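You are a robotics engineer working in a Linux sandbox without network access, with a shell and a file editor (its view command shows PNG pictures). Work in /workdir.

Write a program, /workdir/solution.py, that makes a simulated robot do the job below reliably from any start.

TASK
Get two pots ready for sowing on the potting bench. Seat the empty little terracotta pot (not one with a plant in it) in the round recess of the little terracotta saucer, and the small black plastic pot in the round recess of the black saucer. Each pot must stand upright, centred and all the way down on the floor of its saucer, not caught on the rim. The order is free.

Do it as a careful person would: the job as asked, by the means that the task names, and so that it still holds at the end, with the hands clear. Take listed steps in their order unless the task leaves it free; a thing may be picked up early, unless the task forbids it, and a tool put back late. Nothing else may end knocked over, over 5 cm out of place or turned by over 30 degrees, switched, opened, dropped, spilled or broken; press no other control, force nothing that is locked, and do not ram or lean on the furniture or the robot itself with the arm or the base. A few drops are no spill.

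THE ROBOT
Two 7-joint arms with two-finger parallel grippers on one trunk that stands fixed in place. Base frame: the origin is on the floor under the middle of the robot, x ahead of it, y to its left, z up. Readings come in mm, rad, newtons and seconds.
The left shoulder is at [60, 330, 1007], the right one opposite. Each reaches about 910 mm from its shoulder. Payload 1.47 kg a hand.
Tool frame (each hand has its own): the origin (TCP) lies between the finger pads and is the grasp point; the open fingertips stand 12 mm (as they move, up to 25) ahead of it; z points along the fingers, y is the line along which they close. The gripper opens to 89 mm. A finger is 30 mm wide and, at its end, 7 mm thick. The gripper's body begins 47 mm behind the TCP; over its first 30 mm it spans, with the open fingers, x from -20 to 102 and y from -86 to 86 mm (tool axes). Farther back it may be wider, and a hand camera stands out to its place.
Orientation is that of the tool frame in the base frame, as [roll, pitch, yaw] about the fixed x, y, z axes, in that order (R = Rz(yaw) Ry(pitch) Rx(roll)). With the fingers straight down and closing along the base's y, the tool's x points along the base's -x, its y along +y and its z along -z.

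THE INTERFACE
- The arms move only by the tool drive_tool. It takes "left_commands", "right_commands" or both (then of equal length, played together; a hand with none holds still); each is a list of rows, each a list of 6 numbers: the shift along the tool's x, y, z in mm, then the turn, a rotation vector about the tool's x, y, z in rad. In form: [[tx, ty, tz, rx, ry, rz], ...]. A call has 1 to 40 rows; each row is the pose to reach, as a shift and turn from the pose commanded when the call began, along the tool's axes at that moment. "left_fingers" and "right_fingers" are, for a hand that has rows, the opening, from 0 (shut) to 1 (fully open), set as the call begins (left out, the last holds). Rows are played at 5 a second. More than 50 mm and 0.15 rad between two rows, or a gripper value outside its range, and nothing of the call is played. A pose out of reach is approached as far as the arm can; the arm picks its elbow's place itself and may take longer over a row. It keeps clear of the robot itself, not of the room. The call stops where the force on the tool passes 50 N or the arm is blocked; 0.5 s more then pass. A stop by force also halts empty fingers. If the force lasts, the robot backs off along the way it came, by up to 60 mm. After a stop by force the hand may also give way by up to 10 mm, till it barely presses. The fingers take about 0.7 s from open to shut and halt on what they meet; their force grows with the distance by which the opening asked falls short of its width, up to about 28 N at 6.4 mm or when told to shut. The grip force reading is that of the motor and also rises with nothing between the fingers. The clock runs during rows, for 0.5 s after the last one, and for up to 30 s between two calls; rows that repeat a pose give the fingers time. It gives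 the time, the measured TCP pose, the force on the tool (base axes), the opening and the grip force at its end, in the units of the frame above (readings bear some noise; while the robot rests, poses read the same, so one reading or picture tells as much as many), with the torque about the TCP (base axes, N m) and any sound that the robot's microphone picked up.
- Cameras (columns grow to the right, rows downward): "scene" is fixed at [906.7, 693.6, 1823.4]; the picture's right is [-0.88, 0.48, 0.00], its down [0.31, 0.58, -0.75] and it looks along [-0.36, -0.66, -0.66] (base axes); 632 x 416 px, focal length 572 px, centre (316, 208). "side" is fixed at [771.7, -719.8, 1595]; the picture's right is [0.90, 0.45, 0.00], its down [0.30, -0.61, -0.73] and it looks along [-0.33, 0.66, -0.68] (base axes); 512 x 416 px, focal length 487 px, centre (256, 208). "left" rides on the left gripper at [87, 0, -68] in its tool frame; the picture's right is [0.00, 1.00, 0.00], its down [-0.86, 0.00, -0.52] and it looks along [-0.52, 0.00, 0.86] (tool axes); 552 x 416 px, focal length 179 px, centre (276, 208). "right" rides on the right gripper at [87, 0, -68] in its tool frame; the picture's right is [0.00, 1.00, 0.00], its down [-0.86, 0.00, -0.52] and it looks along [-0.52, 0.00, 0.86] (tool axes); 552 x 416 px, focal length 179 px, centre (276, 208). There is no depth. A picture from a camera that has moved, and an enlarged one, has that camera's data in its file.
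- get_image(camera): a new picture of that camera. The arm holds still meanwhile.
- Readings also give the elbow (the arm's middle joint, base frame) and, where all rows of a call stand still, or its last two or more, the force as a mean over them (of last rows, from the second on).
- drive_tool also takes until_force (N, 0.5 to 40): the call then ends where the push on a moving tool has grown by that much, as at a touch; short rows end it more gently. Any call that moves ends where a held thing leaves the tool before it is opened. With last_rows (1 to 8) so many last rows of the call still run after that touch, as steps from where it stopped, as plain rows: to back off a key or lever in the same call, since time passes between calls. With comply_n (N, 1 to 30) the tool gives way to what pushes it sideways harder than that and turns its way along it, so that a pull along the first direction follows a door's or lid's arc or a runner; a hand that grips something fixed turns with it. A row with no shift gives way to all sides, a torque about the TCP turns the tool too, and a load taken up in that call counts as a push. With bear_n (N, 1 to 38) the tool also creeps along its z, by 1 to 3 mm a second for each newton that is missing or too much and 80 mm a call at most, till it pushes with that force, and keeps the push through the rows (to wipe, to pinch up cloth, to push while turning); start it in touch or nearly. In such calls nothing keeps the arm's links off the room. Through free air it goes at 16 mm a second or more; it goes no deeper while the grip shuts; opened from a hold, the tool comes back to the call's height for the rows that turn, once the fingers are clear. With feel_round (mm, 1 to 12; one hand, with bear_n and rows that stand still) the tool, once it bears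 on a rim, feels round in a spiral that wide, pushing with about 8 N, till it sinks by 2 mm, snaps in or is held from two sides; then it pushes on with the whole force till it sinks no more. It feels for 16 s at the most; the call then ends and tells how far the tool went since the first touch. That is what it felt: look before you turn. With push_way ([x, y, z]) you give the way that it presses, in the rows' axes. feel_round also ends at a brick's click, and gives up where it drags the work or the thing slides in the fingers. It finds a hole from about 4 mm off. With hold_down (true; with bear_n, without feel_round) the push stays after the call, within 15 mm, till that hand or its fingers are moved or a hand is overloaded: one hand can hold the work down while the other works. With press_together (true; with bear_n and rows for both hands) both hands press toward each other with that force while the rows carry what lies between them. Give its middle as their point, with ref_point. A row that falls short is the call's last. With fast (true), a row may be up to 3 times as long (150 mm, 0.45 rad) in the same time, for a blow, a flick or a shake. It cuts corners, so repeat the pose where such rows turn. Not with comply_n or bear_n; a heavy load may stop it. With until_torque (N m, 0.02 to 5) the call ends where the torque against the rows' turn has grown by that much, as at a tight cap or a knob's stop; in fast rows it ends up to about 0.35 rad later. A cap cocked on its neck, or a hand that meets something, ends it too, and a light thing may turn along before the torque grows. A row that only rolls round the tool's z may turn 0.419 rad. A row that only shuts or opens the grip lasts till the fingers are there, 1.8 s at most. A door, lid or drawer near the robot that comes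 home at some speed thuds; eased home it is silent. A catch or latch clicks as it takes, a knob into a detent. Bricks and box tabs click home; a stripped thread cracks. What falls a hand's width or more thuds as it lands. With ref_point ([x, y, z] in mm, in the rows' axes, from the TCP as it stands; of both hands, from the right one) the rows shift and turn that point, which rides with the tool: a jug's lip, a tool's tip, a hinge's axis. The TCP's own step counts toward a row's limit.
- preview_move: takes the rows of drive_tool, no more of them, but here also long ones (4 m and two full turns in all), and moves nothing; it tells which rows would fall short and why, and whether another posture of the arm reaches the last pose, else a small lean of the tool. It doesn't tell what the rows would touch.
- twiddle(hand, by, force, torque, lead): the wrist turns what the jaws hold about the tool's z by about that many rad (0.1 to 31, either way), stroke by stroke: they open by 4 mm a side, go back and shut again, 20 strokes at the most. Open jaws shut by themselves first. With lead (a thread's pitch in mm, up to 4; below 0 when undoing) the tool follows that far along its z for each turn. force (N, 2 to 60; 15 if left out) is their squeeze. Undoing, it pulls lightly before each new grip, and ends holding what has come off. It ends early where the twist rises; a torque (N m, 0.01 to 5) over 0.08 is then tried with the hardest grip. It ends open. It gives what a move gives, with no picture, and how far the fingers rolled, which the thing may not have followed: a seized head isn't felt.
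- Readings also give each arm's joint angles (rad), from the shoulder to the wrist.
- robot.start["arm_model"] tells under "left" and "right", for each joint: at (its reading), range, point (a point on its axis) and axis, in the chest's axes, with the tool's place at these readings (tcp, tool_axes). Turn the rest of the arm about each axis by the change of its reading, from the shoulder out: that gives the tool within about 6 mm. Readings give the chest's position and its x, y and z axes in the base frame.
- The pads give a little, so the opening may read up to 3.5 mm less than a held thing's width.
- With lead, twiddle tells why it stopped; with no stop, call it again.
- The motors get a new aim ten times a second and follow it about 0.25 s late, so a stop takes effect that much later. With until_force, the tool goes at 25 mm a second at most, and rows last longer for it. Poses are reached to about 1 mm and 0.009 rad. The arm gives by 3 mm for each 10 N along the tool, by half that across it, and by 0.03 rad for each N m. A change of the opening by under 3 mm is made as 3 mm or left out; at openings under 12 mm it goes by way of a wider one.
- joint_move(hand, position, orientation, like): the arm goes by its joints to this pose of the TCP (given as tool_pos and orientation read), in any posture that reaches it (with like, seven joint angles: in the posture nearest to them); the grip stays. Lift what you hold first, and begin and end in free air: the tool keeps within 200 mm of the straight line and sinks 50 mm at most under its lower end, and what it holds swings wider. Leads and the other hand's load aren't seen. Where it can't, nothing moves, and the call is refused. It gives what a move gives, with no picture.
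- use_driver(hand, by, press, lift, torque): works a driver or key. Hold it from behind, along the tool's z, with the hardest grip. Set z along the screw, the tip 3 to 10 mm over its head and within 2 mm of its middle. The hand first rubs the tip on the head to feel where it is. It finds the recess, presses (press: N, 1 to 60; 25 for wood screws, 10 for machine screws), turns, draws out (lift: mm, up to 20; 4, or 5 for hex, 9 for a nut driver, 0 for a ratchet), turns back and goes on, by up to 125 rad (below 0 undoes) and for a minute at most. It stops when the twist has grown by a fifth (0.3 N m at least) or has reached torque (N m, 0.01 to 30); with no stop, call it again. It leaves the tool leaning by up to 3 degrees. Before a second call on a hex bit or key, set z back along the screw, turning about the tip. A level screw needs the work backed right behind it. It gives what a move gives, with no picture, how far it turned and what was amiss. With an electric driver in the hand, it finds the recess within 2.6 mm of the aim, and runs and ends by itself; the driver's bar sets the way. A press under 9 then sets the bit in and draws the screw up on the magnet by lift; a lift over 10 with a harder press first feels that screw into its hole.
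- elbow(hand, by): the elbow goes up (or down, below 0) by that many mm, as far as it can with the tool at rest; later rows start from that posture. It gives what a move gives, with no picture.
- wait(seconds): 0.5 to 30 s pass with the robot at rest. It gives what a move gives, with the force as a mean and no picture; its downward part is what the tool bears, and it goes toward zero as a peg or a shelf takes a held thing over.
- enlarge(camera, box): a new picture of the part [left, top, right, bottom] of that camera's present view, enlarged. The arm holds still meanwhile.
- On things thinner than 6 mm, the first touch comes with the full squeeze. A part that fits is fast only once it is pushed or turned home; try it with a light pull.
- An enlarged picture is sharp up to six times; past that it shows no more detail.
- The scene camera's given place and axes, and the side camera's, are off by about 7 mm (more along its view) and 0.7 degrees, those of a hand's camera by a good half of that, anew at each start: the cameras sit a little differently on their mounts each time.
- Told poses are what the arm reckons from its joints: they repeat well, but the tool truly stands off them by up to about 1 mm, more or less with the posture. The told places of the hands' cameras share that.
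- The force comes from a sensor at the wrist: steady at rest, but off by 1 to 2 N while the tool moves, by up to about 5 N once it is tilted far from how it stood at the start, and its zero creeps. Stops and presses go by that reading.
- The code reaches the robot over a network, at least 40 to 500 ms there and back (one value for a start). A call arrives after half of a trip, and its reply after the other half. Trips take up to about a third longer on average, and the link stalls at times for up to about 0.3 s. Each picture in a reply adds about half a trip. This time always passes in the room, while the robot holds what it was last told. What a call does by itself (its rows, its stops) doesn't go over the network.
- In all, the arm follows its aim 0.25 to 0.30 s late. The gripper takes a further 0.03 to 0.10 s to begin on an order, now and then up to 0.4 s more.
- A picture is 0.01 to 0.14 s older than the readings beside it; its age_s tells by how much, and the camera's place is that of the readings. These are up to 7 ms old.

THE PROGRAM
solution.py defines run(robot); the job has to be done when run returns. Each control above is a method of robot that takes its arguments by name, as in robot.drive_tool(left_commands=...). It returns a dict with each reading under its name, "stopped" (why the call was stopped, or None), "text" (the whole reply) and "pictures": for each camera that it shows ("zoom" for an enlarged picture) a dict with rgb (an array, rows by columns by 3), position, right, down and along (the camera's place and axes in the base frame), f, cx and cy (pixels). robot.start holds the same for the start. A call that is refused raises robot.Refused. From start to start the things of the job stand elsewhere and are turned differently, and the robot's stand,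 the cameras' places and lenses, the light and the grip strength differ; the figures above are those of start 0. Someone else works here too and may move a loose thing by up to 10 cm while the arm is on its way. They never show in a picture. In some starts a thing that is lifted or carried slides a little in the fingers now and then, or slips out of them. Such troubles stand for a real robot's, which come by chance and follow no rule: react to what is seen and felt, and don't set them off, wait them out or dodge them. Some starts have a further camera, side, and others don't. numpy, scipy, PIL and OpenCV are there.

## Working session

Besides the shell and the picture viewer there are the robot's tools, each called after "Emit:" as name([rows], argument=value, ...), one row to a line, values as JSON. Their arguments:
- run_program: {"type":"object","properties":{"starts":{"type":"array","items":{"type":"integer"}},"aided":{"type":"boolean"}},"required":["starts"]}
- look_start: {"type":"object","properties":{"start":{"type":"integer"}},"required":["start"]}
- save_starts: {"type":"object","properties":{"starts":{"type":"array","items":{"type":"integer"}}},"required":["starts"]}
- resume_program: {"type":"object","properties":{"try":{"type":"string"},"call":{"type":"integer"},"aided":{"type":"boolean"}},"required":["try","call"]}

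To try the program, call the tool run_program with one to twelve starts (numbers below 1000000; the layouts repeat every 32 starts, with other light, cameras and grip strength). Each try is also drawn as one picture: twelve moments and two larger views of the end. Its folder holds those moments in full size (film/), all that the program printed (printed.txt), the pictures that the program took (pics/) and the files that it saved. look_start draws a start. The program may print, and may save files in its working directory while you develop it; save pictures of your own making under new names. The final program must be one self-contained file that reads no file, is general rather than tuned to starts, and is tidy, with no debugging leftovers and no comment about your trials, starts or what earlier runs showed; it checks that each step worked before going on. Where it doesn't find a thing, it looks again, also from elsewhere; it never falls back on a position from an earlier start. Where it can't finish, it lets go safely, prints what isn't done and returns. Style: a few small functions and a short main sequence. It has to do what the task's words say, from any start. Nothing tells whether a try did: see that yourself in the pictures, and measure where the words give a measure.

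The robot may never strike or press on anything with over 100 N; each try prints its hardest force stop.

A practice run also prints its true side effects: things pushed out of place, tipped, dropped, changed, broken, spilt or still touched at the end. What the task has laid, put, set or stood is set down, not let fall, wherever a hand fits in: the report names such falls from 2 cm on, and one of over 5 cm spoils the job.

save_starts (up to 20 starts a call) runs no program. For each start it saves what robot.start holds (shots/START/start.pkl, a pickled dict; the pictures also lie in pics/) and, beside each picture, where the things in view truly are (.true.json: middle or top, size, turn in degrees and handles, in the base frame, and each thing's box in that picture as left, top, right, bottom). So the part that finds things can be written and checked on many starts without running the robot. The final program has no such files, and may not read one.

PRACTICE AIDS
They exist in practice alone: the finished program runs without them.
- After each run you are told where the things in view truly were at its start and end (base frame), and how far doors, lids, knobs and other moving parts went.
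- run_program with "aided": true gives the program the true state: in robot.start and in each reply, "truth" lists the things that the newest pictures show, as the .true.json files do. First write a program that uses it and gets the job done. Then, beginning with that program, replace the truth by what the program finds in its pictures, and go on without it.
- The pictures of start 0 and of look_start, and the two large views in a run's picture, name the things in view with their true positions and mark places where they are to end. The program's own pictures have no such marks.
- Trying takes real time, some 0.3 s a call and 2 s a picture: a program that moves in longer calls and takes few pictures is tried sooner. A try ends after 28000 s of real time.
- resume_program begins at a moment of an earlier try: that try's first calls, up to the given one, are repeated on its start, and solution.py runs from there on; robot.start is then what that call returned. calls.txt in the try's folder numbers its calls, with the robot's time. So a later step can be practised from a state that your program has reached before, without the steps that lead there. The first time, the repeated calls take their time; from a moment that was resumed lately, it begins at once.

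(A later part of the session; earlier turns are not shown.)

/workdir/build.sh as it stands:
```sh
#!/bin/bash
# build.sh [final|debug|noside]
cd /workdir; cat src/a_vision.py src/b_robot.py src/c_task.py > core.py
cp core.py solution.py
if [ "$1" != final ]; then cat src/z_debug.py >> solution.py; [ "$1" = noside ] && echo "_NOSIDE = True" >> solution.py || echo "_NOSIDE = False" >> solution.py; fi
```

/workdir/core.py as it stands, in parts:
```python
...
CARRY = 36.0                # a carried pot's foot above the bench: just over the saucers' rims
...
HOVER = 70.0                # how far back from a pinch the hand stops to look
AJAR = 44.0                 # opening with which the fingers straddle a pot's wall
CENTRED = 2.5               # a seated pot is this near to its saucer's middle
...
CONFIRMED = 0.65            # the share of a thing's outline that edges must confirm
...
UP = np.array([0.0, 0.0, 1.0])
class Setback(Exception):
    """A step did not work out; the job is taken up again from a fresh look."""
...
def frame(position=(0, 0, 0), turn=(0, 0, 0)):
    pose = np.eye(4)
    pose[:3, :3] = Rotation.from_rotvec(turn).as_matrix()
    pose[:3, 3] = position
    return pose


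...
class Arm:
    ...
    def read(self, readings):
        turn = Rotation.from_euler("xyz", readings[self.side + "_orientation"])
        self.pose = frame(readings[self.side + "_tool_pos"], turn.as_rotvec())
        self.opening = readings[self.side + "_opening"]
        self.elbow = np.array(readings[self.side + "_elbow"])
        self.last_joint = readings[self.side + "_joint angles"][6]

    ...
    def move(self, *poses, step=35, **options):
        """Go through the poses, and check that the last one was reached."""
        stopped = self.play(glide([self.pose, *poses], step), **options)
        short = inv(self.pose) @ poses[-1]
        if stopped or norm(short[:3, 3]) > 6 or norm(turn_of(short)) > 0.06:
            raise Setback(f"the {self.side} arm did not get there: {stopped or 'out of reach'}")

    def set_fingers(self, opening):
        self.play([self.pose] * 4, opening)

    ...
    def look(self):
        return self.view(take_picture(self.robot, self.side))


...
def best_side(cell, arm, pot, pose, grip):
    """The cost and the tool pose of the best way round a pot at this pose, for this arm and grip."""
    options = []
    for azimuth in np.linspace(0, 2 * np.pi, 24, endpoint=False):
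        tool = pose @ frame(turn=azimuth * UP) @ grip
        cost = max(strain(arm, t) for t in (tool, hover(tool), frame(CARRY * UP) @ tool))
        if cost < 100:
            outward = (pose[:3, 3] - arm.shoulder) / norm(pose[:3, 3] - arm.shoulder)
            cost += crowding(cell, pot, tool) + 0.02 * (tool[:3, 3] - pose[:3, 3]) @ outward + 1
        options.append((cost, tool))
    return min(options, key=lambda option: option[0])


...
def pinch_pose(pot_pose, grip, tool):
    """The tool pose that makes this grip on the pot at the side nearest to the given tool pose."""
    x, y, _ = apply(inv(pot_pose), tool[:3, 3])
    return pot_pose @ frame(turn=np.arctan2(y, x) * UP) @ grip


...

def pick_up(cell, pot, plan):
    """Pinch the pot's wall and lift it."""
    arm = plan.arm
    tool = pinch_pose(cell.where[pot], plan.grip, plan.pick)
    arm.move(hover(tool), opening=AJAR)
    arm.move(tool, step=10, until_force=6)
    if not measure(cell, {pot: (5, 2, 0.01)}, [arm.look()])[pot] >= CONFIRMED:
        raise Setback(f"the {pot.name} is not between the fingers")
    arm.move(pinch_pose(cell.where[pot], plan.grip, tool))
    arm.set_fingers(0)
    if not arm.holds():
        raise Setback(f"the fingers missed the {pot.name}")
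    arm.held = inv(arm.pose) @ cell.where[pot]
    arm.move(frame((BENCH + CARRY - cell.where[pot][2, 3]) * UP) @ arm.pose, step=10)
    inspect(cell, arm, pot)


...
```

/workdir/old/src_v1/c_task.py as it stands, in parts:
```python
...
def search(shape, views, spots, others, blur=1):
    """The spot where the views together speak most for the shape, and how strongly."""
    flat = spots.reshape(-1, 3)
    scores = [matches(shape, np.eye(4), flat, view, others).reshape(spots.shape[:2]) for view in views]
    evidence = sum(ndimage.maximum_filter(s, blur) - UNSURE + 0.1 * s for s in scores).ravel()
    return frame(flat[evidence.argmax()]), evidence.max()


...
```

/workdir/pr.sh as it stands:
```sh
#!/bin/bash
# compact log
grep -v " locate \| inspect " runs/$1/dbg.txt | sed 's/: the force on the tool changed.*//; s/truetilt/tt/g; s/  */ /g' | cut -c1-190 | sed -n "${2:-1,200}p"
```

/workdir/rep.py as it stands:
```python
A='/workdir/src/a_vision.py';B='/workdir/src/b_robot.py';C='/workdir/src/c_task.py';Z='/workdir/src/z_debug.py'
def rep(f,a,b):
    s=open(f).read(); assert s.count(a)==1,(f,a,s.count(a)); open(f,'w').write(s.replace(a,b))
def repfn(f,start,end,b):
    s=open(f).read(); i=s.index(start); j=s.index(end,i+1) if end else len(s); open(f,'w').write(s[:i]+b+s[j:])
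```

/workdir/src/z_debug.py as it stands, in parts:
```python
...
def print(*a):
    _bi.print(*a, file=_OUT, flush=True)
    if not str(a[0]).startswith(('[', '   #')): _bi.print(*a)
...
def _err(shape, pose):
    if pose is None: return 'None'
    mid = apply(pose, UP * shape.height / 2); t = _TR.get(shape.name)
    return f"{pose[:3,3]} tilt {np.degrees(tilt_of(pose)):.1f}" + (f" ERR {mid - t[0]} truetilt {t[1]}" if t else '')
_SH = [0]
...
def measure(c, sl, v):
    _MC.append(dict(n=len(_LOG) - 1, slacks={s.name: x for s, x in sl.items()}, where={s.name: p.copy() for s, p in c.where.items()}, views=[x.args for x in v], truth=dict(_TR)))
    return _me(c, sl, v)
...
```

View /workdir/runs/009_start13/film.png

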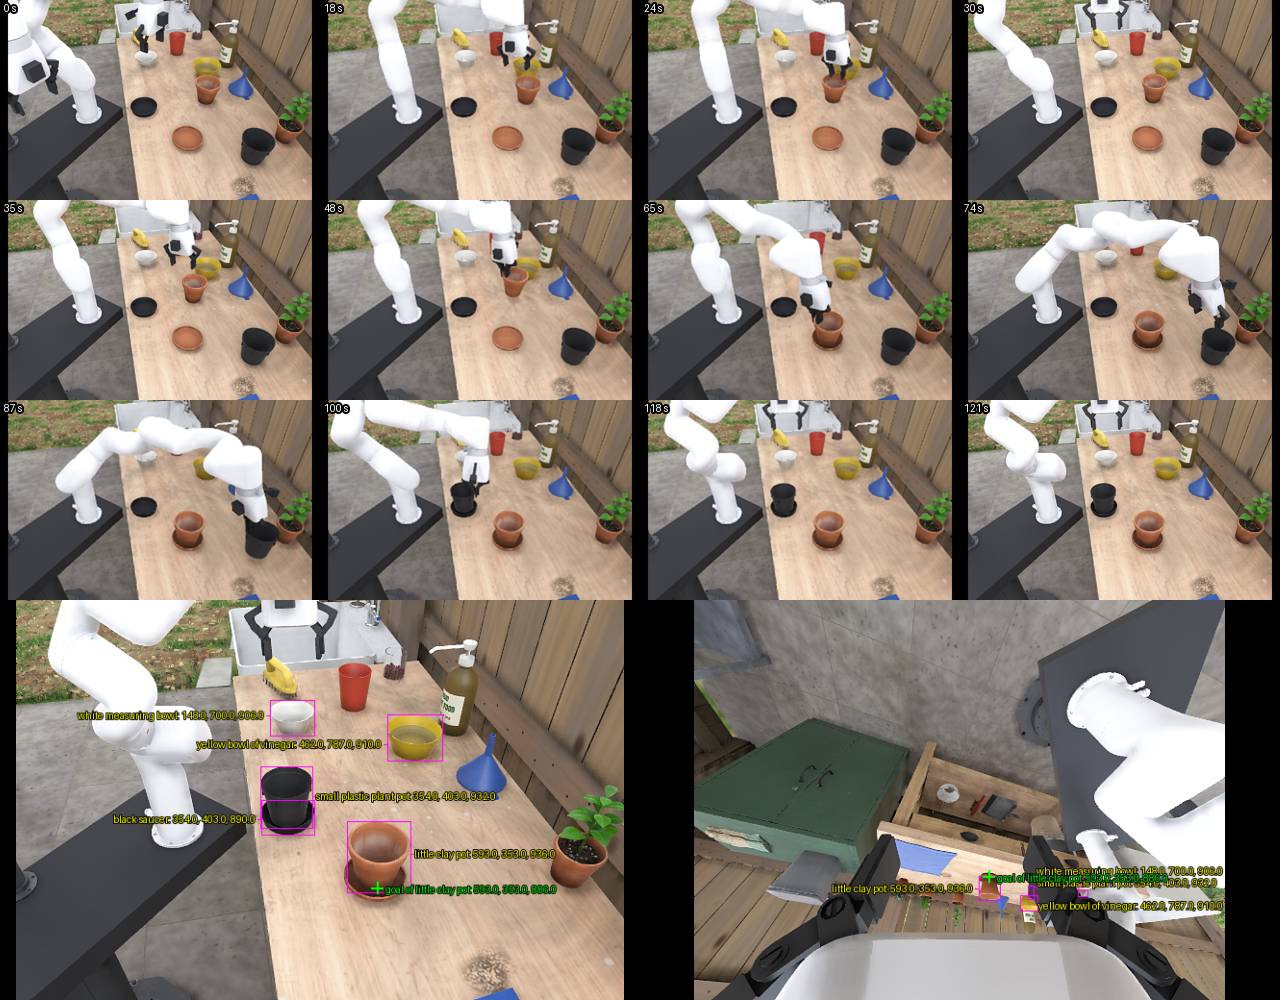

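```bash
cd /workdir && for s in 13 12; do echo == $s; sed 's/: the force on the tool changed.*//; s/truetilt/tt/g; s/  */ /g' runs/009_start$s/printed.txt | grep -v "locate .*saucer" | cut -c1-170 | head -22; done; head -14 runs/009_start13/calls.txt | cut -c1-150
```

```text
== 13
[0] locate clay pot near [538 612] -> [545.8 605.5 880. ] tilt 0.0 ERR [-2.2 0.5 0.5] tt 0 [0.92, 0.9, 0.95, 0.95]
[0] locate black pot near [808 420] -> [817.4 419.1 879.8] tilt 0.0 ERR [-1.6 3.1 -0.2] tt 0 [0.93, 0.94, 0.91, nan]
[0] make_plan clay pot left direct True cost 0.7 posture [451.3 -1. ] pitch 0
[6] locate clay pot near [545 605] -> [548.2 605.6 879.9] tilt 0.1 ERR [0.2 0.5 0.4] tt 0 [0.91, 0.67, 0.94]
[6] locate black pot near [817 419] -> [821.4 417.2 879.8] tilt 0.1 ERR [ 2.5 1.2 -0.2] tt 0 [0.93, nan, 0.9]
[6] is_seated clay pot False off [-46. 246.4 -6.1]
 #8 23.7 left n11 [491.5, 605.8, 1008.2] F[-0.4, -0.4, 2.0] op44.3 stopped in row 7 (left hand)
Looking again: the left arm did not get there: stopped in row 7 (left hand)
[15] locate clay pot near [548 605] -> None [0.0, 0.0, 0.0, 0.67]
[15] locate clay pot near [496 588] -> [494.9 582.3 879.9] tilt 0.1 ERR [-1. 2.3 0.4] tt 0 [0.91, 0.88, 0.87, 0.68]
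[15] locate black pot near [821 417] -> [815. 422.1 879.9] tilt 0.0 ERR [-4. 6.1 -0.1] tt 0 [0.94, 0.94, 0.87, 0.86]
[15] make_plan clay pot left direct True cost -0.5 posture [403. -1.] pitch 0
[19] locate clay pot near [494 582] -> [496.3 581.6 879.9] tilt 0.1 ERR [0.3 1.5 0.4] tt 0 [0.89, 0.77, 0.96]
[19] locate black pot near [814 422] -> [822.2 417.4 879.7] tilt 0.2 ERR [ 3.3 1.3 -0.3] tt 0 [0.93, 0.94, 0.91]
[19] is_seated clay pot False off [-96.9 222.2 -6.1]
[22] measure clay pot [496.3 581.5 879.7] tilt 0.1 ERR [0.3 1.4 0.2] tt 0 0.96
 #24 46.1 left n4 [445.5, 581.6, 974.2] F[0.2, 0.0, 0.9] op11.9 
[28] measure clay pot [492. 581.2 913.8] tilt 2.6 ERR [0.3 1.1 0.3] tt 2 0.99
[28] inspect True rim in tool [ 0. 51.4 3.6]
[32] measure clay pot [594.2 360.5 916.8] tilt 0.7 ERR [ 0.6 1.3 -0.7] tt 1 1.00 | clay saucer [592.8 353.9 880. ] tilt 0.0 ERR [-0.2 0.9 0. ] tt 0 1.00
[32] inspect True rim in tool [ 0.1 50.9 3.6]
[36] measure clay pot [593.5 354.1 916.1] tilt 0.3 ERR [ 0.3 0.9 -0.4] tt 0 1.00 | clay saucer [592.8 354. 880. ] tilt 0.0 ERR [-0.2 1. 0. ] tt 0 1.00
== 12
[0] locate clay pot near [ 754 -108] -> [ 764.9 -112.7 880. ] tilt 0.0 ERR [-1.1 1.3 0.5] tt 0 [0.88, 0.94, 0.84, 0.97]
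[0] locate black pot near [ 778 -366] -> [ 784.4 -365.1 880. ] tilt 0.0 ERR [-1.6 4.9 0. ] tt 0 [0.83, 0.96, 0.86, 0.84]
[0] make_plan clay pot right direct True cost 2.6 posture [603.3 -1.5] pitch 0
[6] locate clay pot near [ 764 -112] -> [ 765.3 -112.5 879.8] tilt 0.1 ERR [-0.7 1.5 0.3] tt 0 [0.94, 0.99, 0.94]
[6] locate black pot near [ 784 -365] -> [ 786.4 -369.3 880. ] tilt 0.0 ERR [ 0.4 0.7 -0. ] tt 0 [0.83, 0.96, 0.96]
[6] is_seated clay pot False off [211.8 257.3 -6.2]
 #8 22.4 right n11 [712.3, -126.2, 999.5] F[0.6, -0.2, 1.3] op43.9 stopped in row 8 (right hand)
Looking again: the right arm did not get there: stopped in row 8 (right hand)
[15] locate clay pot near [ 765 -112] -> None [0.0, 0.0, 0.88, nan]
[15] locate clay pot near [754 -60] -> [756.3 -52.8 880. ] tilt 0.0 ERR [4.4 3.3 0.5] tt 0 [0.86, 0.97, 0.89, 0.88]
[15] locate black pot near [ 786 -369] -> [ 793.4 -367.7 879.9] tilt 0.0 ERR [ 7.4 2.4 -0.1] tt 0 [0.84, 0.96, 0.83, 0.93]
[15] make_plan clay pot right direct True cost 2.2 posture [615.3 1.7] pitch 0
[19] locate clay pot near [756 -52] -> [752.9 -54.6 879.9] tilt 0.0 ERR [0.9 1.4 0.4] tt 0 [0.88, 0.98, 0.97]
[19] locate black pot near [ 793 -367] -> [ 787.5 -364.5 880. ] tilt 0.0 ERR [ 1.5 5.5 -0. ] tt 0 [0.83, 0.96, nan]
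[19] is_seated clay pot False off [198.2 314.9 -6.1]
[22] measure clay pot [752.9 -54.7 879.5] tilt 0.3 ERR [ 0.7 1.3 -0. ] tt 0 1.00
 #24 49.9 right n4 [703.1, -67.5, 973.2] F[-0.1, -0.3, 0.7] op11.5 
[28] measure clay pot [749.7 -55.3 908.6] tilt 2.2 ERR [ 1.5 1.2 -0.9] tt 2 1.00
[28] inspect True rim in tool [ -0.3 -51. 8.7]
[32] measure clay pot [ 557.5 -367.4 916.8] tilt 3.6 ERR [ 0.5 0.5 -0.8] tt 4 1.00 | clay saucer [ 550.7 -375.1 880. ] tilt 0.0 ERR [ 0.7 0.9 -0. ] tt 0 1.00
[32] inspect True rim in tool [ -0.4 -49.8 8.1]
[36] measure clay pot [ 550.8 -375.2 916.4] tilt 0.2 ERR [ 0.9 1. -0.1] tt 0 1.00 | clay saucer [ 550.7 -375.2 879.9] tilt 0.0 ERR [ 0.7 0.8 -0.1] tt 0 1.00
1 10.7 s drive_tool
2 13.7 s drive_tool
3 18.0 s drive_tool
4 18.2 s get_image
5 18.6 s get_image
6 18.9 s get_image
7 20.9 s drive_tool
8 23.7 s drive_tool
9 24.6 s drive_tool
10 27.0 s drive_tool
11 29.9 s drive_tool
12 30.2 s get_image
13 30.5 s get_image
14 30.9 s get_image
```

```bash
cd /workdir && python - <<'E'
from rep import *
repfn(C,"def pick_up(cell, pot, plan):","    arm.set_fingers(0)",'''def pick_up(cell, pot, plan):
    """Close in on the pot's wall, looking again above the rim and astride it; pinch it and lift it."""
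    arm, tool = plan.arm, pinch_pose(cell.where[pot], plan.grip, plan.pick)
    for height in (NEAR, 0):
        arm.move(frame(height * UP) @ tool, step=10, opening=AJAR, until_force=4)
        if not measure(cell, {pot: (5, 2, 0.01)}, [arm.look()])[pot] >= CONFIRMED:
            raise Setback(f"the {pot.name} is not in front of the fingers")
        tool = pinch_pose(cell.where[pot], plan.grip, tool)
    arm.move(tool)
''')
rep(A,"AJAR = 44.0 ","NEAR = 40.0                 # this far above a pinch the fingertips just clear the rim\nAJAR = 44.0 ")
rep(C,"frame(CARRY * UP) @ tool))","frame(NEAR * UP) @ tool))")
E
./build.sh noside; cat > st.py <<'E'
import sys,glob,re,pickle,numpy as np
# end errors and notable events per run
for d in sorted(glob.glob(f'runs/{sys.argv[1]}_*')):
    t=open(d+'/dbg.txt').read().split('\n')
    ev=[l[:130] for l in t if 'Looking again' in l or 'NOT' in l or 'thud' in l or 'Traceback' in l]
    rel=[];sh=[]
    for l in t:
        if ' measure ' in l:
            e=[np.array([float(x) for x in m.split()]) for m in re.findall(r'ERR \[(.*?)\]',l)]
            sh+=[float(x) for x in re.findall(r'truetilt \S+ (\S+)',l)]
            if len(e)==2: rel.append(np.linalg.norm((e[0]-e[1])[:2]))
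    picks=sum(' n4 ' in l for l in t)
    slide=max([0]+[float(re.search(r'tool \[(.*)\]',l).group(1).split()[2]) for l in t if 'rim in tool' in l])
    print(d[5:],'picks',picks,'rel',np.round(sorted(rel)[-3:],1),'minshare',np.sort(sh)[:2],'nan',int(np.isnan(sh).sum()),'slide',slide,*ev,sep=' ')
E
```

```text
(no output)
```

Emit:
run_program(starts=[12,13,16,17,18,20,21,36,39,40,34,51], aided=true)

```text
start 12: the program ran to its end; ended at 113 s after 86 calls; force stops 0; side effects: none; picture: runs/010_start12/film.png
truly, at the start (base frame, mm): little clay pot middle [766.0, -114.0, 930.0], turned -107.0 degrees; clay saucer top [550.0, -376.0, 886.0], turned -102.0 degrees; small plastic plant pot middle [786.0, -370.0, 928.0], turned -53.0 degrees; black saucer top [541.0, -211.0, 884.0], turned -118.0 degrees; black saucer middle [541.0, -211.0, 890.0], turned -118.0 degrees; little clay saucer middle [550.0, -376.0, 890.0], turned -102.0 degrees; yellow bowl of vinegar middle [800.0, 91.0, 910.0], turned 0.0 degrees; white measuring bowl middle [600.0, 340.0, 906.0], turned 0.0 degrees
truly, at the end (base frame, mm): little clay pot middle [550.0, -377.0, 936.0], turned -138.0 degrees; clay saucer top [550.0, -376.0, 886.0], turned -102.0 degrees; small plastic plant pot middle [542.0, -212.0, 932.0], turned -67.0 degrees; black saucer top [541.0, -211.0, 884.0], turned -118.0 degrees; scrubbing brush middle [599.0, 553.0, 922.0], turned -70.0 degrees; little clay saucer middle [550.0, -376.0, 890.0], turned -102.0 degrees
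truly, parts that move: plant food pump slides from 0 (shut) to 13 (open) mm: -0 at the start, -0 to -0 on the way, -0 at the end; right potting bench drawer slides from 0 (shut) to 385 (open) mm: 0 at the start, 0 to 0 on the way, 0 at the end
The clay pot is seated in the clay saucer.
The black pot is seated in the black saucer.

start 13: the program ran to its end; ended at 97 s after 61 calls; force stops 0; side effects: none; picture: runs/010_start13/film.png
truly, at the start (base frame, mm): little clay pot middle [548.0, 605.0, 930.0], turned -159.0 degrees; clay saucer top [593.0, 353.0, 886.0], turned -13.0 degrees; small plastic plant pot middle [819.0, 416.0, 928.0], turned 64.0 degrees; black saucer top [354.0, 403.0, 884.0], turned -123.0 degrees; black saucer middle [354.0, 403.0, 890.0], turned -123.0 degrees; little clay saucer middle [593.0, 353.0, 890.0], turned -13.0 degrees; white measuring bowl middle [148.0, 700.0, 906.0], turned 45.0 degrees
truly, at the end (base frame, mm): little clay pot middle [592.0, 353.0, 936.0], turned -160.0 degrees; clay saucer top [593.0, 353.0, 886.0], turned -13.0 degrees; small plastic plant pot middle [354.0, 403.0, 932.0], turned -49.0 degrees; black saucer top [354.0, 403.0, 884.0], turned -123.0 degrees; black saucer middle [354.0, 403.0, 890.0], turned -123.0 degrees; white measuring bowl middle [148.0, 700.0, 906.0], turned 45.0 degrees; yellow bowl of vinegar middle [462.0, 787.0, 910.0], turned 45.0 degrees
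truly, parts that move: plant food pump slides from 0 (shut) to 13 (open) mm: -0 at the start, -0 to -0 on the way, -0 at the end; left potting bench drawer slides from 0 (shut) to 385 (open) mm: 0 at the start, 0 to 0 on the way, 0 at the end; right potting bench drawer slides from 0 (shut) to 385 (open) mm: 0 at the start, 0 to 0 on the way, 0 at the end
The clay pot is seated in the clay saucer.
The black pot is seated in the black saucer.

start 16: the program ran to its end; ended at 149 s after 85 calls; force stops 0; side effects: none; picture: runs/010_start16/film.png
truly, at the start (base frame, mm): little clay pot middle [518.0, 130.0, 930.0], turned -91.0 degrees; clay saucer top [711.0, -338.0, 886.0], turned -172.0 degrees; small plastic plant pot middle [712.0, 20.0, 928.0], turned 2.0 degrees; black saucer top [553.0, -67.0, 884.0], turned -67.0 degrees; black saucer middle [553.0, -67.0, 890.0], turned -67.0 degrees; white measuring bowl middle [600.0, 340.0, 906.0], turned 0.0 degrees
truly, at the end (base frame, mm): little clay pot middle [712.0, -336.0, 936.0], turned -152.0 degrees; clay saucer top [711.0, -338.0, 886.0], turned -172.0 degrees; small plastic plant pot middle [555.0, -67.0, 932.0], turned 2.0 degrees; black saucer top [553.0, -67.0, 884.0], turned -67.0 degrees; scrubbing brush middle [599.0, 553.0, 922.0], turned -70.0 degrees
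truly, parts that move: left potting bench drawer slides from 0 (shut) to 385 (open) mm: 0 at the start, 0 to 0 on the way, 0 at the end; plant food pump slides from 0 (shut) to 13 (open) mm: -0 at the start, -0 to -0 on the way, -0 at the end; right potting bench drawer slides from 0 (shut) to 385 (open) mm: 0 at the start, 0 to 0 on the way, 0 at the end
The clay pot is seated in the clay saucer.
The black pot is seated in the black saucer.

start 17: the program ran to its end; ended at 97 s after 66 calls; force stops 0; side effects: none; picture: runs/010_start17/film.png
truly, at the start (base frame, mm): little clay pot middle [565.0, 173.0, 930.0], turned 42.0 degrees; clay saucer top [577.0, -155.0, 886.0], turned -155.0 degrees; small plastic plant pot middle [773.0, -133.0, 928.0], turned 4.0 degrees; black saucer top [547.0, 5.0, 884.0], turned -107.0 degrees; little clay saucer middle [577.0, -155.0, 890.0], turned -155.0 degrees; black saucer middle [547.0, 5.0, 890.0], turned -107.0 degrees; white measuring bowl middle [600.0, 390.0, 906.0], turned 0.0 degrees
truly, at the end (base frame, mm): little clay pot middle [577.0, -155.0, 936.0], turned 27.0 degrees; clay saucer top [577.0, -155.0, 886.0], turned -155.0 degrees; small plastic plant pot middle [546.0, 5.0, 932.0], turned 21.0 degrees; black saucer top [547.0, 5.0, 884.0], turned -107.0 degrees; scrubbing brush middle [599.0, 603.0, 922.0], turned -70.0 degrees; white measuring bowl middle [600.0, 390.0, 906.0], turned 0.0 degrees
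truly, parts that move: right potting bench drawer slides from 0 (shut) to 385 (open) mm: 0 at the start, 0 to 0 on the way, 0 at the end
The clay pot is seated in the clay saucer.
The black pot is seated in the black saucer.

start 18: the program ran to its end; ended at 120 s after 69 calls; force stops 0; side effects: none; picture: runs/010_start18/film.png
truly, at the start (base frame, mm): little clay pot middle [581.0, -78.0, 930.0], turned 176.0 degrees; clay saucer top [539.0, -417.0, 886.0], turned 138.0 degrees; small plastic plant pot middle [757.0, -248.0, 928.0], turned -89.0 degrees; black saucer top [736.0, -100.0, 884.0], turned 123.0 degrees; little clay saucer middle [539.0, -417.0, 890.0], turned 138.0 degrees
truly, at the end (base frame, mm): little clay pot middle [540.0, -417.0, 936.0], turned 145.0 degrees; clay saucer top [539.0, -417.0, 886.0], turned 138.0 degrees; small plastic plant pot middle [736.0, -100.0, 932.0], turned -75.0 degrees; black saucer top [736.0, -100.0, 884.0], turned 123.0 degrees; little clay saucer middle [539.0, -417.0, 890.0], turned 138.0 degrees; scrubbing brush middle [599.0, 503.0, 922.0], turned -70.0 degrees
truly, parts that move: left potting bench drawer slides from 0 (shut) to 385 (open) mm: 0 at the start, 0 to 0 on the way, 0 at the end; plant food pump slides from 0 (shut) to 13 (open) mm: -0 at the start, -0 to -0 on the way, -0 at the end
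Looking again: the clay pot is not in front of the fingers
The clay pot is seated in the clay saucer.
The black pot is seated in the black saucer.

start 20: the program ran to its end; ended at 108 s after 72 calls; force stops 0; side effects: none; picture: runs/010_start20/film.png
truly, at the start (base frame, mm): little clay pot middle [633.0, 30.0, 930.0], turned -159.0 degrees; clay saucer top [608.0, -413.0, 886.0], turned -153.0 degrees; small plastic plant pot middle [787.0, -365.0, 928.0], turned -94.0 degrees; black saucer top [658.0, -159.0, 884.0], turned -173.0 degrees; scrubbing brush middle [599.0, 503.0, 922.0], turned -70.0 degrees; white measuring bowl middle [600.0, 290.0, 906.0], turned 0.0 degrees; red cup of grit middle [790.0, 370.0, 935.0], turned 0.0 degrees; little clay saucer middle [608.0, -413.0, 890.0], turned -153.0 degrees
truly, at the end (base frame, mm): little clay pot middle [608.0, -413.0, 936.0], turned -158.0 degrees; clay saucer top [608.0, -413.0, 886.0], turned -153.0 degrees; small plastic plant pot middle [658.0, -160.0, 932.0], turned -62.0 degrees; black saucer top [658.0, -159.0, 884.0], turned -173.0 degrees; scrubbing brush middle [599.0, 503.0, 922.0], turned -70.0 degrees; little clay saucer middle [608.0, -413.0, 890.0], turned -153.0 degrees
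truly, parts that move: plant food pump slides from 0 (shut) to 13 (open) mm: -0 at the start, -0 to -0 on the way, -0 at the end; left potting bench drawer slides from 0 (shut) to 385 (open) mm: 0 at the start, 0 to 0 on the way, 0 at the end; right potting bench drawer slides from 0 (shut) to 385 (open) mm: 0 at the start, 0 to 0 on the way, 0 at the end
Looking again: the clay pot is not in front of the fingers
The clay pot is seated in the clay saucer.
The black pot is seated in the black saucer.

start 21: the program ran to its end; ended at 106 s after 58 calls; force stops 0; side effects: none; picture: runs/010_start21/film.png
truly, at the start (base frame, mm): little clay pot middle [561.0, 195.0, 930.0], turned -162.0 degrees; clay saucer top [540.0, -295.0, 886.0], turned 73.0 degrees; small plastic plant pot middle [739.0, -229.0, 928.0], turned -108.0 degrees; black saucer top [636.0, -19.0, 884.0], turned -160.0 degrees; little clay saucer middle [540.0, -295.0, 890.0], turned 73.0 degrees; black saucer middle [636.0, -19.0, 890.0], turned -160.0 degrees; white measuring bowl middle [600.0, 340.0, 906.0], turned 0.0 degrees
truly, at the end (base frame, mm): little clay pot middle [540.0, -295.0, 936.0], turned 126.0 degrees; clay saucer top [540.0, -295.0, 886.0], turned 73.0 degrees; small plastic plant pot middle [635.0, -19.0, 932.0], turned -78.0 degrees; black saucer top [636.0, -19.0, 884.0], turned -160.0 degrees; scrubbing brush middle [599.0, 553.0, 922.0], turned -70.0 degrees; little clay saucer middle [540.0, -295.0, 890.0], turned 73.0 degrees
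truly, parts that move: left potting bench drawer slides from 0 (shut) to 385 (open) mm: 0 at the start, 0 to 0 on the way, 0 at the end
The clay pot is seated in the clay saucer.
The black pot is seated in the black saucer.

start 36: the program ran to its end; ended at 390 s after 267 calls; force stops 0; side effects: none; picture: runs/010_start36/film.png
truly, at the start (base frame, mm): little clay pot middle [686.0, 90.0, 930.0], turned -51.0 degrees; clay saucer top [591.0, -221.0, 886.0], turned -77.0 degrees; small plastic plant pot middle [778.0, -282.0, 928.0], turned 122.0 degrees; black saucer top [826.0, -69.0, 884.0], turned -179.0 degrees; little clay saucer middle [591.0, -221.0, 890.0], turned -77.0 degrees; scrubbing brush middle [599.0, 553.0, 922.0], turned -70.0 degrees; white measuring bowl middle [600.0, 340.0, 906.0], turned 0.0 degrees
truly, at the end (base frame, mm): little clay pot middle [592.0, -221.0, 936.0], turned -81.0 degrees; clay saucer top [591.0, -221.0, 886.0], turned -77.0 degrees; small plastic plant pot middle [828.0, -70.0, 932.0], turned 150.0 degrees; black saucer top [826.0, -69.0, 884.0], turned -179.0 degrees; scrubbing brush middle [599.0, 553.0, 922.0], turned -70.0 degrees
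truly, parts that move: plant food pump slides from 0 (shut) to 13 (open) mm: -0 at the start, -0 to -0 on the way, -0 at the end; right potting bench drawer slides from 0 (shut) to 385 (open) mm: 0 at the start, 0 to 0 on the way, 0 at the end
The clay pot is seated in the clay saucer.
The black pot is NOT seated in the black saucer.

start 39: the program ran to its end; ended at 85 s after 60 calls; force stops 0; side effects: none; picture: runs/010_start39/film.png
truly, at the start (base frame, mm): little clay pot middle [719.0, 149.0, 930.0], turned 151.0 degrees; clay saucer top [744.0, -360.0, 886.0], turned -69.0 degrees; small plastic plant pot middle [665.0, -163.0, 928.0], turned -71.0 degrees; black saucer top [703.0, -22.0, 884.0], turned -176.0 degrees; scrubbing brush middle [599.0, 553.0, 922.0], turned -70.0 degrees; white measuring bowl middle [600.0, 340.0, 906.0], turned 0.0 degrees
truly, at the end (base frame, mm): little clay pot middle [744.0, -361.0, 936.0], turned 139.0 degrees; clay saucer top [744.0, -360.0, 886.0], turned -69.0 degrees; small plastic plant pot middle [704.0, -22.0, 932.0], turned -56.0 degrees; black saucer top [703.0, -22.0, 884.0], turned -176.0 degrees; scrubbing brush middle [599.0, 553.0, 922.0], turned -70.0 degrees
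truly, parts that move: left potting bench drawer slides from 0 (shut) to 385 (open) mm: 0 at the start, 0 to 0 on the way, 0 at the end; plant food pump slides from 0 (shut) to 13 (open) mm: -0 at the start, -0 to -0 on the way, -0 at the end
The clay pot is seated in the clay saucer.
The black pot is seated in the black saucer.

start 40: the program ran to its end; ended at 557 s after 413 calls; force stops 0; side effects: none; picture: runs/010_start40/film.png
truly, at the start (base frame, mm): little clay pot middle [762.0, 30.0, 930.0], turned -177.0 degrees; clay saucer top [527.0, -375.0, 886.0], turned -108.0 degrees; small plastic plant pot middle [822.0, -308.0, 928.0], turned -6.0 degrees; black saucer top [832.0, -105.0, 884.0], turned 90.0 degrees; scrubbing brush middle [599.0, 553.0, 922.0], turned -70.0 degrees; little clay saucer middle [527.0, -375.0, 890.0], turned -108.0 degrees; white measuring bowl middle [600.0, 340.0, 906.0], turned 0.0 degrees
truly, at the end (base frame, mm): little clay pot middle [527.0, -375.0, 936.0], turned -172.0 degrees; clay saucer top [527.0, -375.0, 886.0], turned -108.0 degrees; small plastic plant pot middle [836.0, -110.0, 932.0], turned -70.0 degrees; black saucer top [837.0, -108.0, 884.0], turned 91.0 degrees; little clay saucer middle [527.0, -375.0, 890.0], turned -108.0 degrees; scrubbing brush middle [599.0, 553.0, 922.0], turned -70.0 degrees
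truly, parts that move: plant food pump slides from 0 (shut) to 13 (open) mm: -0 at the start, -0 to -0 on the way, -0 at the end; left potting bench drawer slides from 0 (shut) to 385 (open) mm: 0 at the start, 0 to 0 on the way, 0 at the end; right potting bench drawer slides from 0 (shut) to 385 (open) mm: 0 at the start, 0 to 0 on the way, 0 at the end
Looking again: the black pot is not centred yet
Looking again: the right arm did not get there: out of reach
Looking again: the black pot is not centred yet
Looking again: the black pot is not centred yet
The clay pot is seated in the clay saucer.
The black pot is seated in the black saucer.

start 34: the program ran to its end; ended at 100 s after 61 calls; force stops 0; side effects: none; picture: runs/010_start34/film.png
truly, at the start (base frame, mm): little clay pot middle [553.0, 41.0, 930.0], turned 136.0 degrees; clay saucer top [613.0, -396.0, 886.0], turned -64.0 degrees; small plastic plant pot middle [698.0, -33.0, 928.0], turned -89.0 degrees; black saucer top [706.0, -223.0, 884.0], turned -31.0 degrees; white measuring bowl middle [600.0, 290.0, 906.0], turned 0.0 degrees
truly, at the end (base frame, mm): little clay pot middle [613.0, -396.0, 936.0], turned 120.0 degrees; clay saucer top [613.0, -396.0, 886.0], turned -63.0 degrees; small plastic plant pot middle [706.0, -224.0, 932.0], turned -90.0 degrees; black saucer top [706.0, -223.0, 884.0], turned -31.0 degrees; scrubbing brush middle [599.0, 503.0, 922.0], turned -70.0 degrees
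truly, parts that move: plant food pump slides from 0 (shut) to 13 (open) mm: -0 at the start, -0 to -0 on the way, -0 at the end; left potting bench drawer slides from 0 (shut) to 385 (open) mm: 0 at the start, 0 to 0 on the way, 0 at the end
The clay pot is seated in the clay saucer.
The black pot is seated in the black saucer.

start 51: the program ran to its end; ended at 141 s after 81 calls; force stops 0; side effects: none; picture: runs/010_start51/film.png
truly, at the start (base frame, mm): little clay pot middle [640.0, 159.0, 930.0], turned -29.0 degrees; clay saucer top [606.0, -220.0, 886.0], turned -41.0 degrees; small plastic plant pot middle [821.0, -288.0, 928.0], turned -14.0 degrees; black saucer top [537.0, -62.0, 884.0], turned -93.0 degrees; scrubbing brush middle [599.0, 553.0, 922.0], turned -70.0 degrees; black saucer middle [537.0, -62.0, 890.0], turned -93.0 degrees; white measuring bowl middle [600.0, 340.0, 906.0], turned 0.0 degrees; little clay saucer middle [606.0, -220.0, 890.0], turned -41.0 degrees
truly, at the end (base frame, mm): little clay pot middle [607.0, -221.0, 936.0], turned -8.0 degrees; clay saucer top [606.0, -220.0, 886.0], turned -41.0 degrees; small plastic plant pot middle [538.0, -61.0, 932.0], turned 106.0 degrees; black saucer top [537.0, -62.0, 884.0], turned -93.0 degrees; scrubbing brush middle [599.0, 553.0, 922.0], turned -70.0 degrees
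truly, parts that move: right potting bench drawer slides from 0 (shut) to 385 (open) mm: 0 at the start, 0 to 0 on the way, 0 at the end; left potting bench drawer slides from 0 (shut) to 385 (open) mm: 0 at the start, 0 to 0 on the way, 0 at the end; plant food pump slides from 0 (shut) to 13 (open) mm: -0 at the start, -0 to -0 on the way, -0 at the end
Looking again: the right arm did not get there: out of reach
The clay pot is seated in the clay saucer.
The black pot is seated in the black saucer.
```

```bash
cd /workdir && python st.py 010 | cut -c1-330; ./pr.sh 010_start36 1,50 | cut -c1-170
```

```text
010_start12 picks 3 rel [0.6 0.8 0.9] minshare [0.87 0.87] nan 0 slide 5.6
010_start13 picks 2 rel [1.3 1.4 1.9] minshare [0.84 0.86] nan 0 slide 3.7
010_start16 picks 2 rel [2.  2.9 3.6] minshare [0.7  0.71] nan 0 slide 10.2
010_start17 picks 2 rel [1.  1.3 1.7] minshare [0.91 0.91] nan 0 slide 3.7
010_start18 picks 2 rel [1.  1.  1.2] minshare [0.05 0.89] nan 0 slide 3.9 Looking again: the clay pot is not in front of the fingers
010_start20 picks 2 rel [0.6 0.9 0.9] minshare [0.09 0.9 ] nan 0 slide 4.0 Looking again: the clay pot is not in front of the fingers
010_start21 picks 2 rel [0.8 1.2 1.6] minshare [0.92 0.94] nan 0 slide 7.6
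010_start34 picks 2 rel [0.7 1.4 1.8] minshare [0.92 0.92] nan 0 slide 8.0
010_start36 picks 5 rel [3.2 3.5 3.8] minshare [0.56 0.56] nan 0 slide 8.6 The black pot is NOT seated in the black saucer.
010_start39 picks 2 rel [1.  1.1 1.6] minshare [0.89 0.9 ] nan 0 slide 3.3
010_start40 picks 15 rel [8.5 8.6 8.6] minshare [0.63 0.67] nan 0 slide 4.5 Looking again: the black pot is not centred yet Looking again: the right arm did not get there: out of reach Looking again: the black pot is not centred yet Looking again: the black pot is not centred yet
010_start51 picks 3 rel [1.8 2.  2.4] minshare [0.84 0.87] nan 0 slide 12.1 Looking again: the right arm did not get there: out of reach
[0] make_plan clay pot right direct True cost 2.6 posture [618.8 -1.5] pitch 0
[4] make_plan clay pot left direct True cost 3.7 posture [526. -1.3] pitch -14
[9] is_seated clay pot False off [117.6 382. -6.1]
[11] measure clay pot [710.1 167.1 879.6] tilt 0.3 ERR [ 0.1 -0.2 0.1] tt 0 0.99
[13] measure clay pot [710.1 167.1 879.6] tilt 0.2 ERR [ 0.1 -0. 0.1] tt 0 0.99
 #15 33.8 left n4 [665.4, 192.4, 973.3] F[-0.3, -0.7, -0.6] op11.9 
[18] measure clay pot [714.8 170.9 910.2] tilt 2.6 ERR [ 0.5 -0.2 -0.4] tt 2 1.00
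[21] measure clay pot [589.8 -0.1 917.1] tilt 0.2 ERR [ 0.9 0. -0.4] tt 1 1.00
 #23 46.1 left n15 [551.2, 33.2, 981.2] F[-0.4, -0.4, -2.2] op11.6 stopped in row 9 (left hand)
[26] is_seated clay pot False off [ -3.7 215. -6.7]
[26] make_plan clay pot right direct True cost -0.1 posture [497.5 1.6] pitch 0
[30] is_seated clay pot False off [ -7.5 217.2 -6. ]
[32] measure clay pot [587.5 1.3 880. ] tilt 0.1 ERR [-0.4 0.3 0.5] tt 0 0.96
[34] measure clay pot [587.8 1.4 879.8] tilt 0.2 ERR [-0.2 0.2 0.3] tt 0 0.98
 #36 70.7 right n4 [543.9, -25.2, 974.4] F[0.7, 0.4, 1.1] op11.9 
[39] measure clay pot [583.3 -0.2 913.4] tilt 1.1 ERR [ 0. 0.4 -1.1] tt 2 1.00
[42] measure clay pot [ 594.4 -217.8 914.4] tilt 0.8 ERR [-1.4 -0.2 -0.1] tt 1 0.99 | clay saucer [ 591.1 -221.5 880. ] tilt 0.0 ERR [ 0.1 -0.5 -0. ] tt 0 0.99
[45] measure clay pot [ 591.3 -221.4 894.8] tilt 0.2 ERR [-0.9 -0.4 0.3] tt 1 0.99 | clay saucer [ 590.6 -221.2 880. ] tilt 0.0 ERR [-0.4 -0.2 -0. ] tt 0 1.00
 #47 84.3 right n15 [543.9, -235.0, 982.5] F[0.0, -0.2, -2.1] op11.9 stopped in row 9 (right hand)
[51] measure clay pot [ 591.2 -220.1 886.1] tilt 0.1 ERR [-0.9 0.8 0.6] tt 0 1.00 | clay saucer [ 591.2 -220.9 879.8] tilt 0.0 ERR [ 0.2 0.1 -0.2] tt 0 0.98
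[51] is_seated clay pot True off [-0. 0.8 0.1]
[51] make_plan black pot right direct True cost 5.6 posture [532.5 -0.4] pitch -29
[54] is_seated black pot False off [ -48.7 -212.5 -4. ]
[56] measure black pot [ 777. -281.5 880.2] tilt 0.3 ERR [-1. 0.7 0.2] tt 0 0.94
[58] measure black pot [ 777.3 -283. 879.3] tilt 0.2 ERR [-0.6 -0.9 -0.7] tt 0 0.82
 #60 105.0 right n4 [755.4, -238.0, 968.4] F[-0.4, -0.4, -0.3] op8.7 
[63] measure black pot [ 787. -285.4 924.4] tilt 8.5 ERR [-0.9 0.5 0.8] tt 8 0.95
[66] measure black pot [ 831.6 -209. 912.9] tilt 1.4 ERR [-1.4 0.4 0.8] tt 1 0.97
 #68 115.7 right n15 [797.3, -180.2, 972.7] F[0.1, -0.4, -0.4] op8.4 stopped in row 8 (right hand)
[71] is_seated black pot False off [ 5.9 -140.7 -2.3]
[71] make_plan black pot right direct True cost 5.0 posture [554.8 -0.7] pitch -40
[74] is_seated black pot False off [ 5.2 -141. -3.9]
[76] measure black pot [ 831.5 -210.2 880.1] tilt 0.0 ERR [-0.5 -0.2 0.1] tt 0 0.96
[78] measure black pot [ 831.4 -210. 880.4] tilt 0.1 ERR [-0.6 -0. 0.4] tt 0 0.79
 #80 133.1 right n4 [796.9, -174.4, 969.3] F[-0.1, -0.6, -0.3] op9.3 
[83] measure black pot [ 839.8 -212. 922. ] tilt 8.3 ERR [-1.5 0.5 1.5] tt 7 0.97
[86] measure black pot [831.1 -63.1 912.4] tilt 4.4 ERR [-2.2 1. 2.3] tt 4 0.97 | black saucer [825.9 -69.5 880. ] tilt 0.0 ERR [-0.1 -0.5 0. ] tt 0 0.61
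[91] measure black pot [822.3 -70.8 917. ] tilt 0.1 ERR [-1.8 1.2 3. ] tt 1 0.93 | black saucer [823. -70.8 880. ] tilt 0.0 ERR [-3. -1.8 0. ] tt 0 0.56
[96] measure black pot [822.9 -69.6 915.8] tilt 0.1 ERR [-2. 1.3 2.8] tt 1 0.94 | black saucer [822.9 -70.7 880. ] tilt 0.0 ERR [-3.1 -1.7 0. ] tt 0 0.62
[101] measure black pot [822.9 -71.2 915.4] tilt 0.0 ERR [-2.1 1.7 2.4] tt 1 0.93 | black saucer [822.9 -70.7 880. ] tilt 0.0 ERR [-3.1 -1.7 0. ] tt 0 0.59
[106] measure black pot [822.8 -70.8 916.4] tilt 0.2 ERR [-2.1 2. 3.4] tt 1 0.92 | black saucer [823. -70.7 880. ] tilt 0.0 ERR [-3. -1.7 0. ] tt 0 0.58
[111] measure black pot [ 826.5 -205.1 915.7] tilt 0.3 ERR [-1.6 1.1 1.7] tt 1 0.96
 #113 159.6 right n15 [800.7, -167.5, 976.5] F[0.1, -0.5, 0.0] op8.4 stopped in row 6 (right hand)
[116] is_seated black pot False off [ 3.7 -133.5 -1.4]
[116] make_plan black pot right direct True cost 5.1 posture [551.3 -0.5] pitch -40
[119] is_seated black pot False off [ 0.8 -136.1 -3.9]
[121] measure black pot [ 826.8 -205.6 880.3] tilt 0.1 ERR [-1.2 0.5 0.3] tt 0 0.97
[123] measure black pot [ 826.7 -205.2 880.5] tilt 0.1 ERR [-1.4 0.8 0.5] tt 0 0.78
 #125 177.2 right n4 [800.0, -163.5, 969.1] F[-0.1, -0.7, -0.5] op9.3 
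[128] measure black pot [ 833.5 -208.7 923.2] tilt 8.2 ERR [-1.6 0.7 1.7] tt 7 0.98
```

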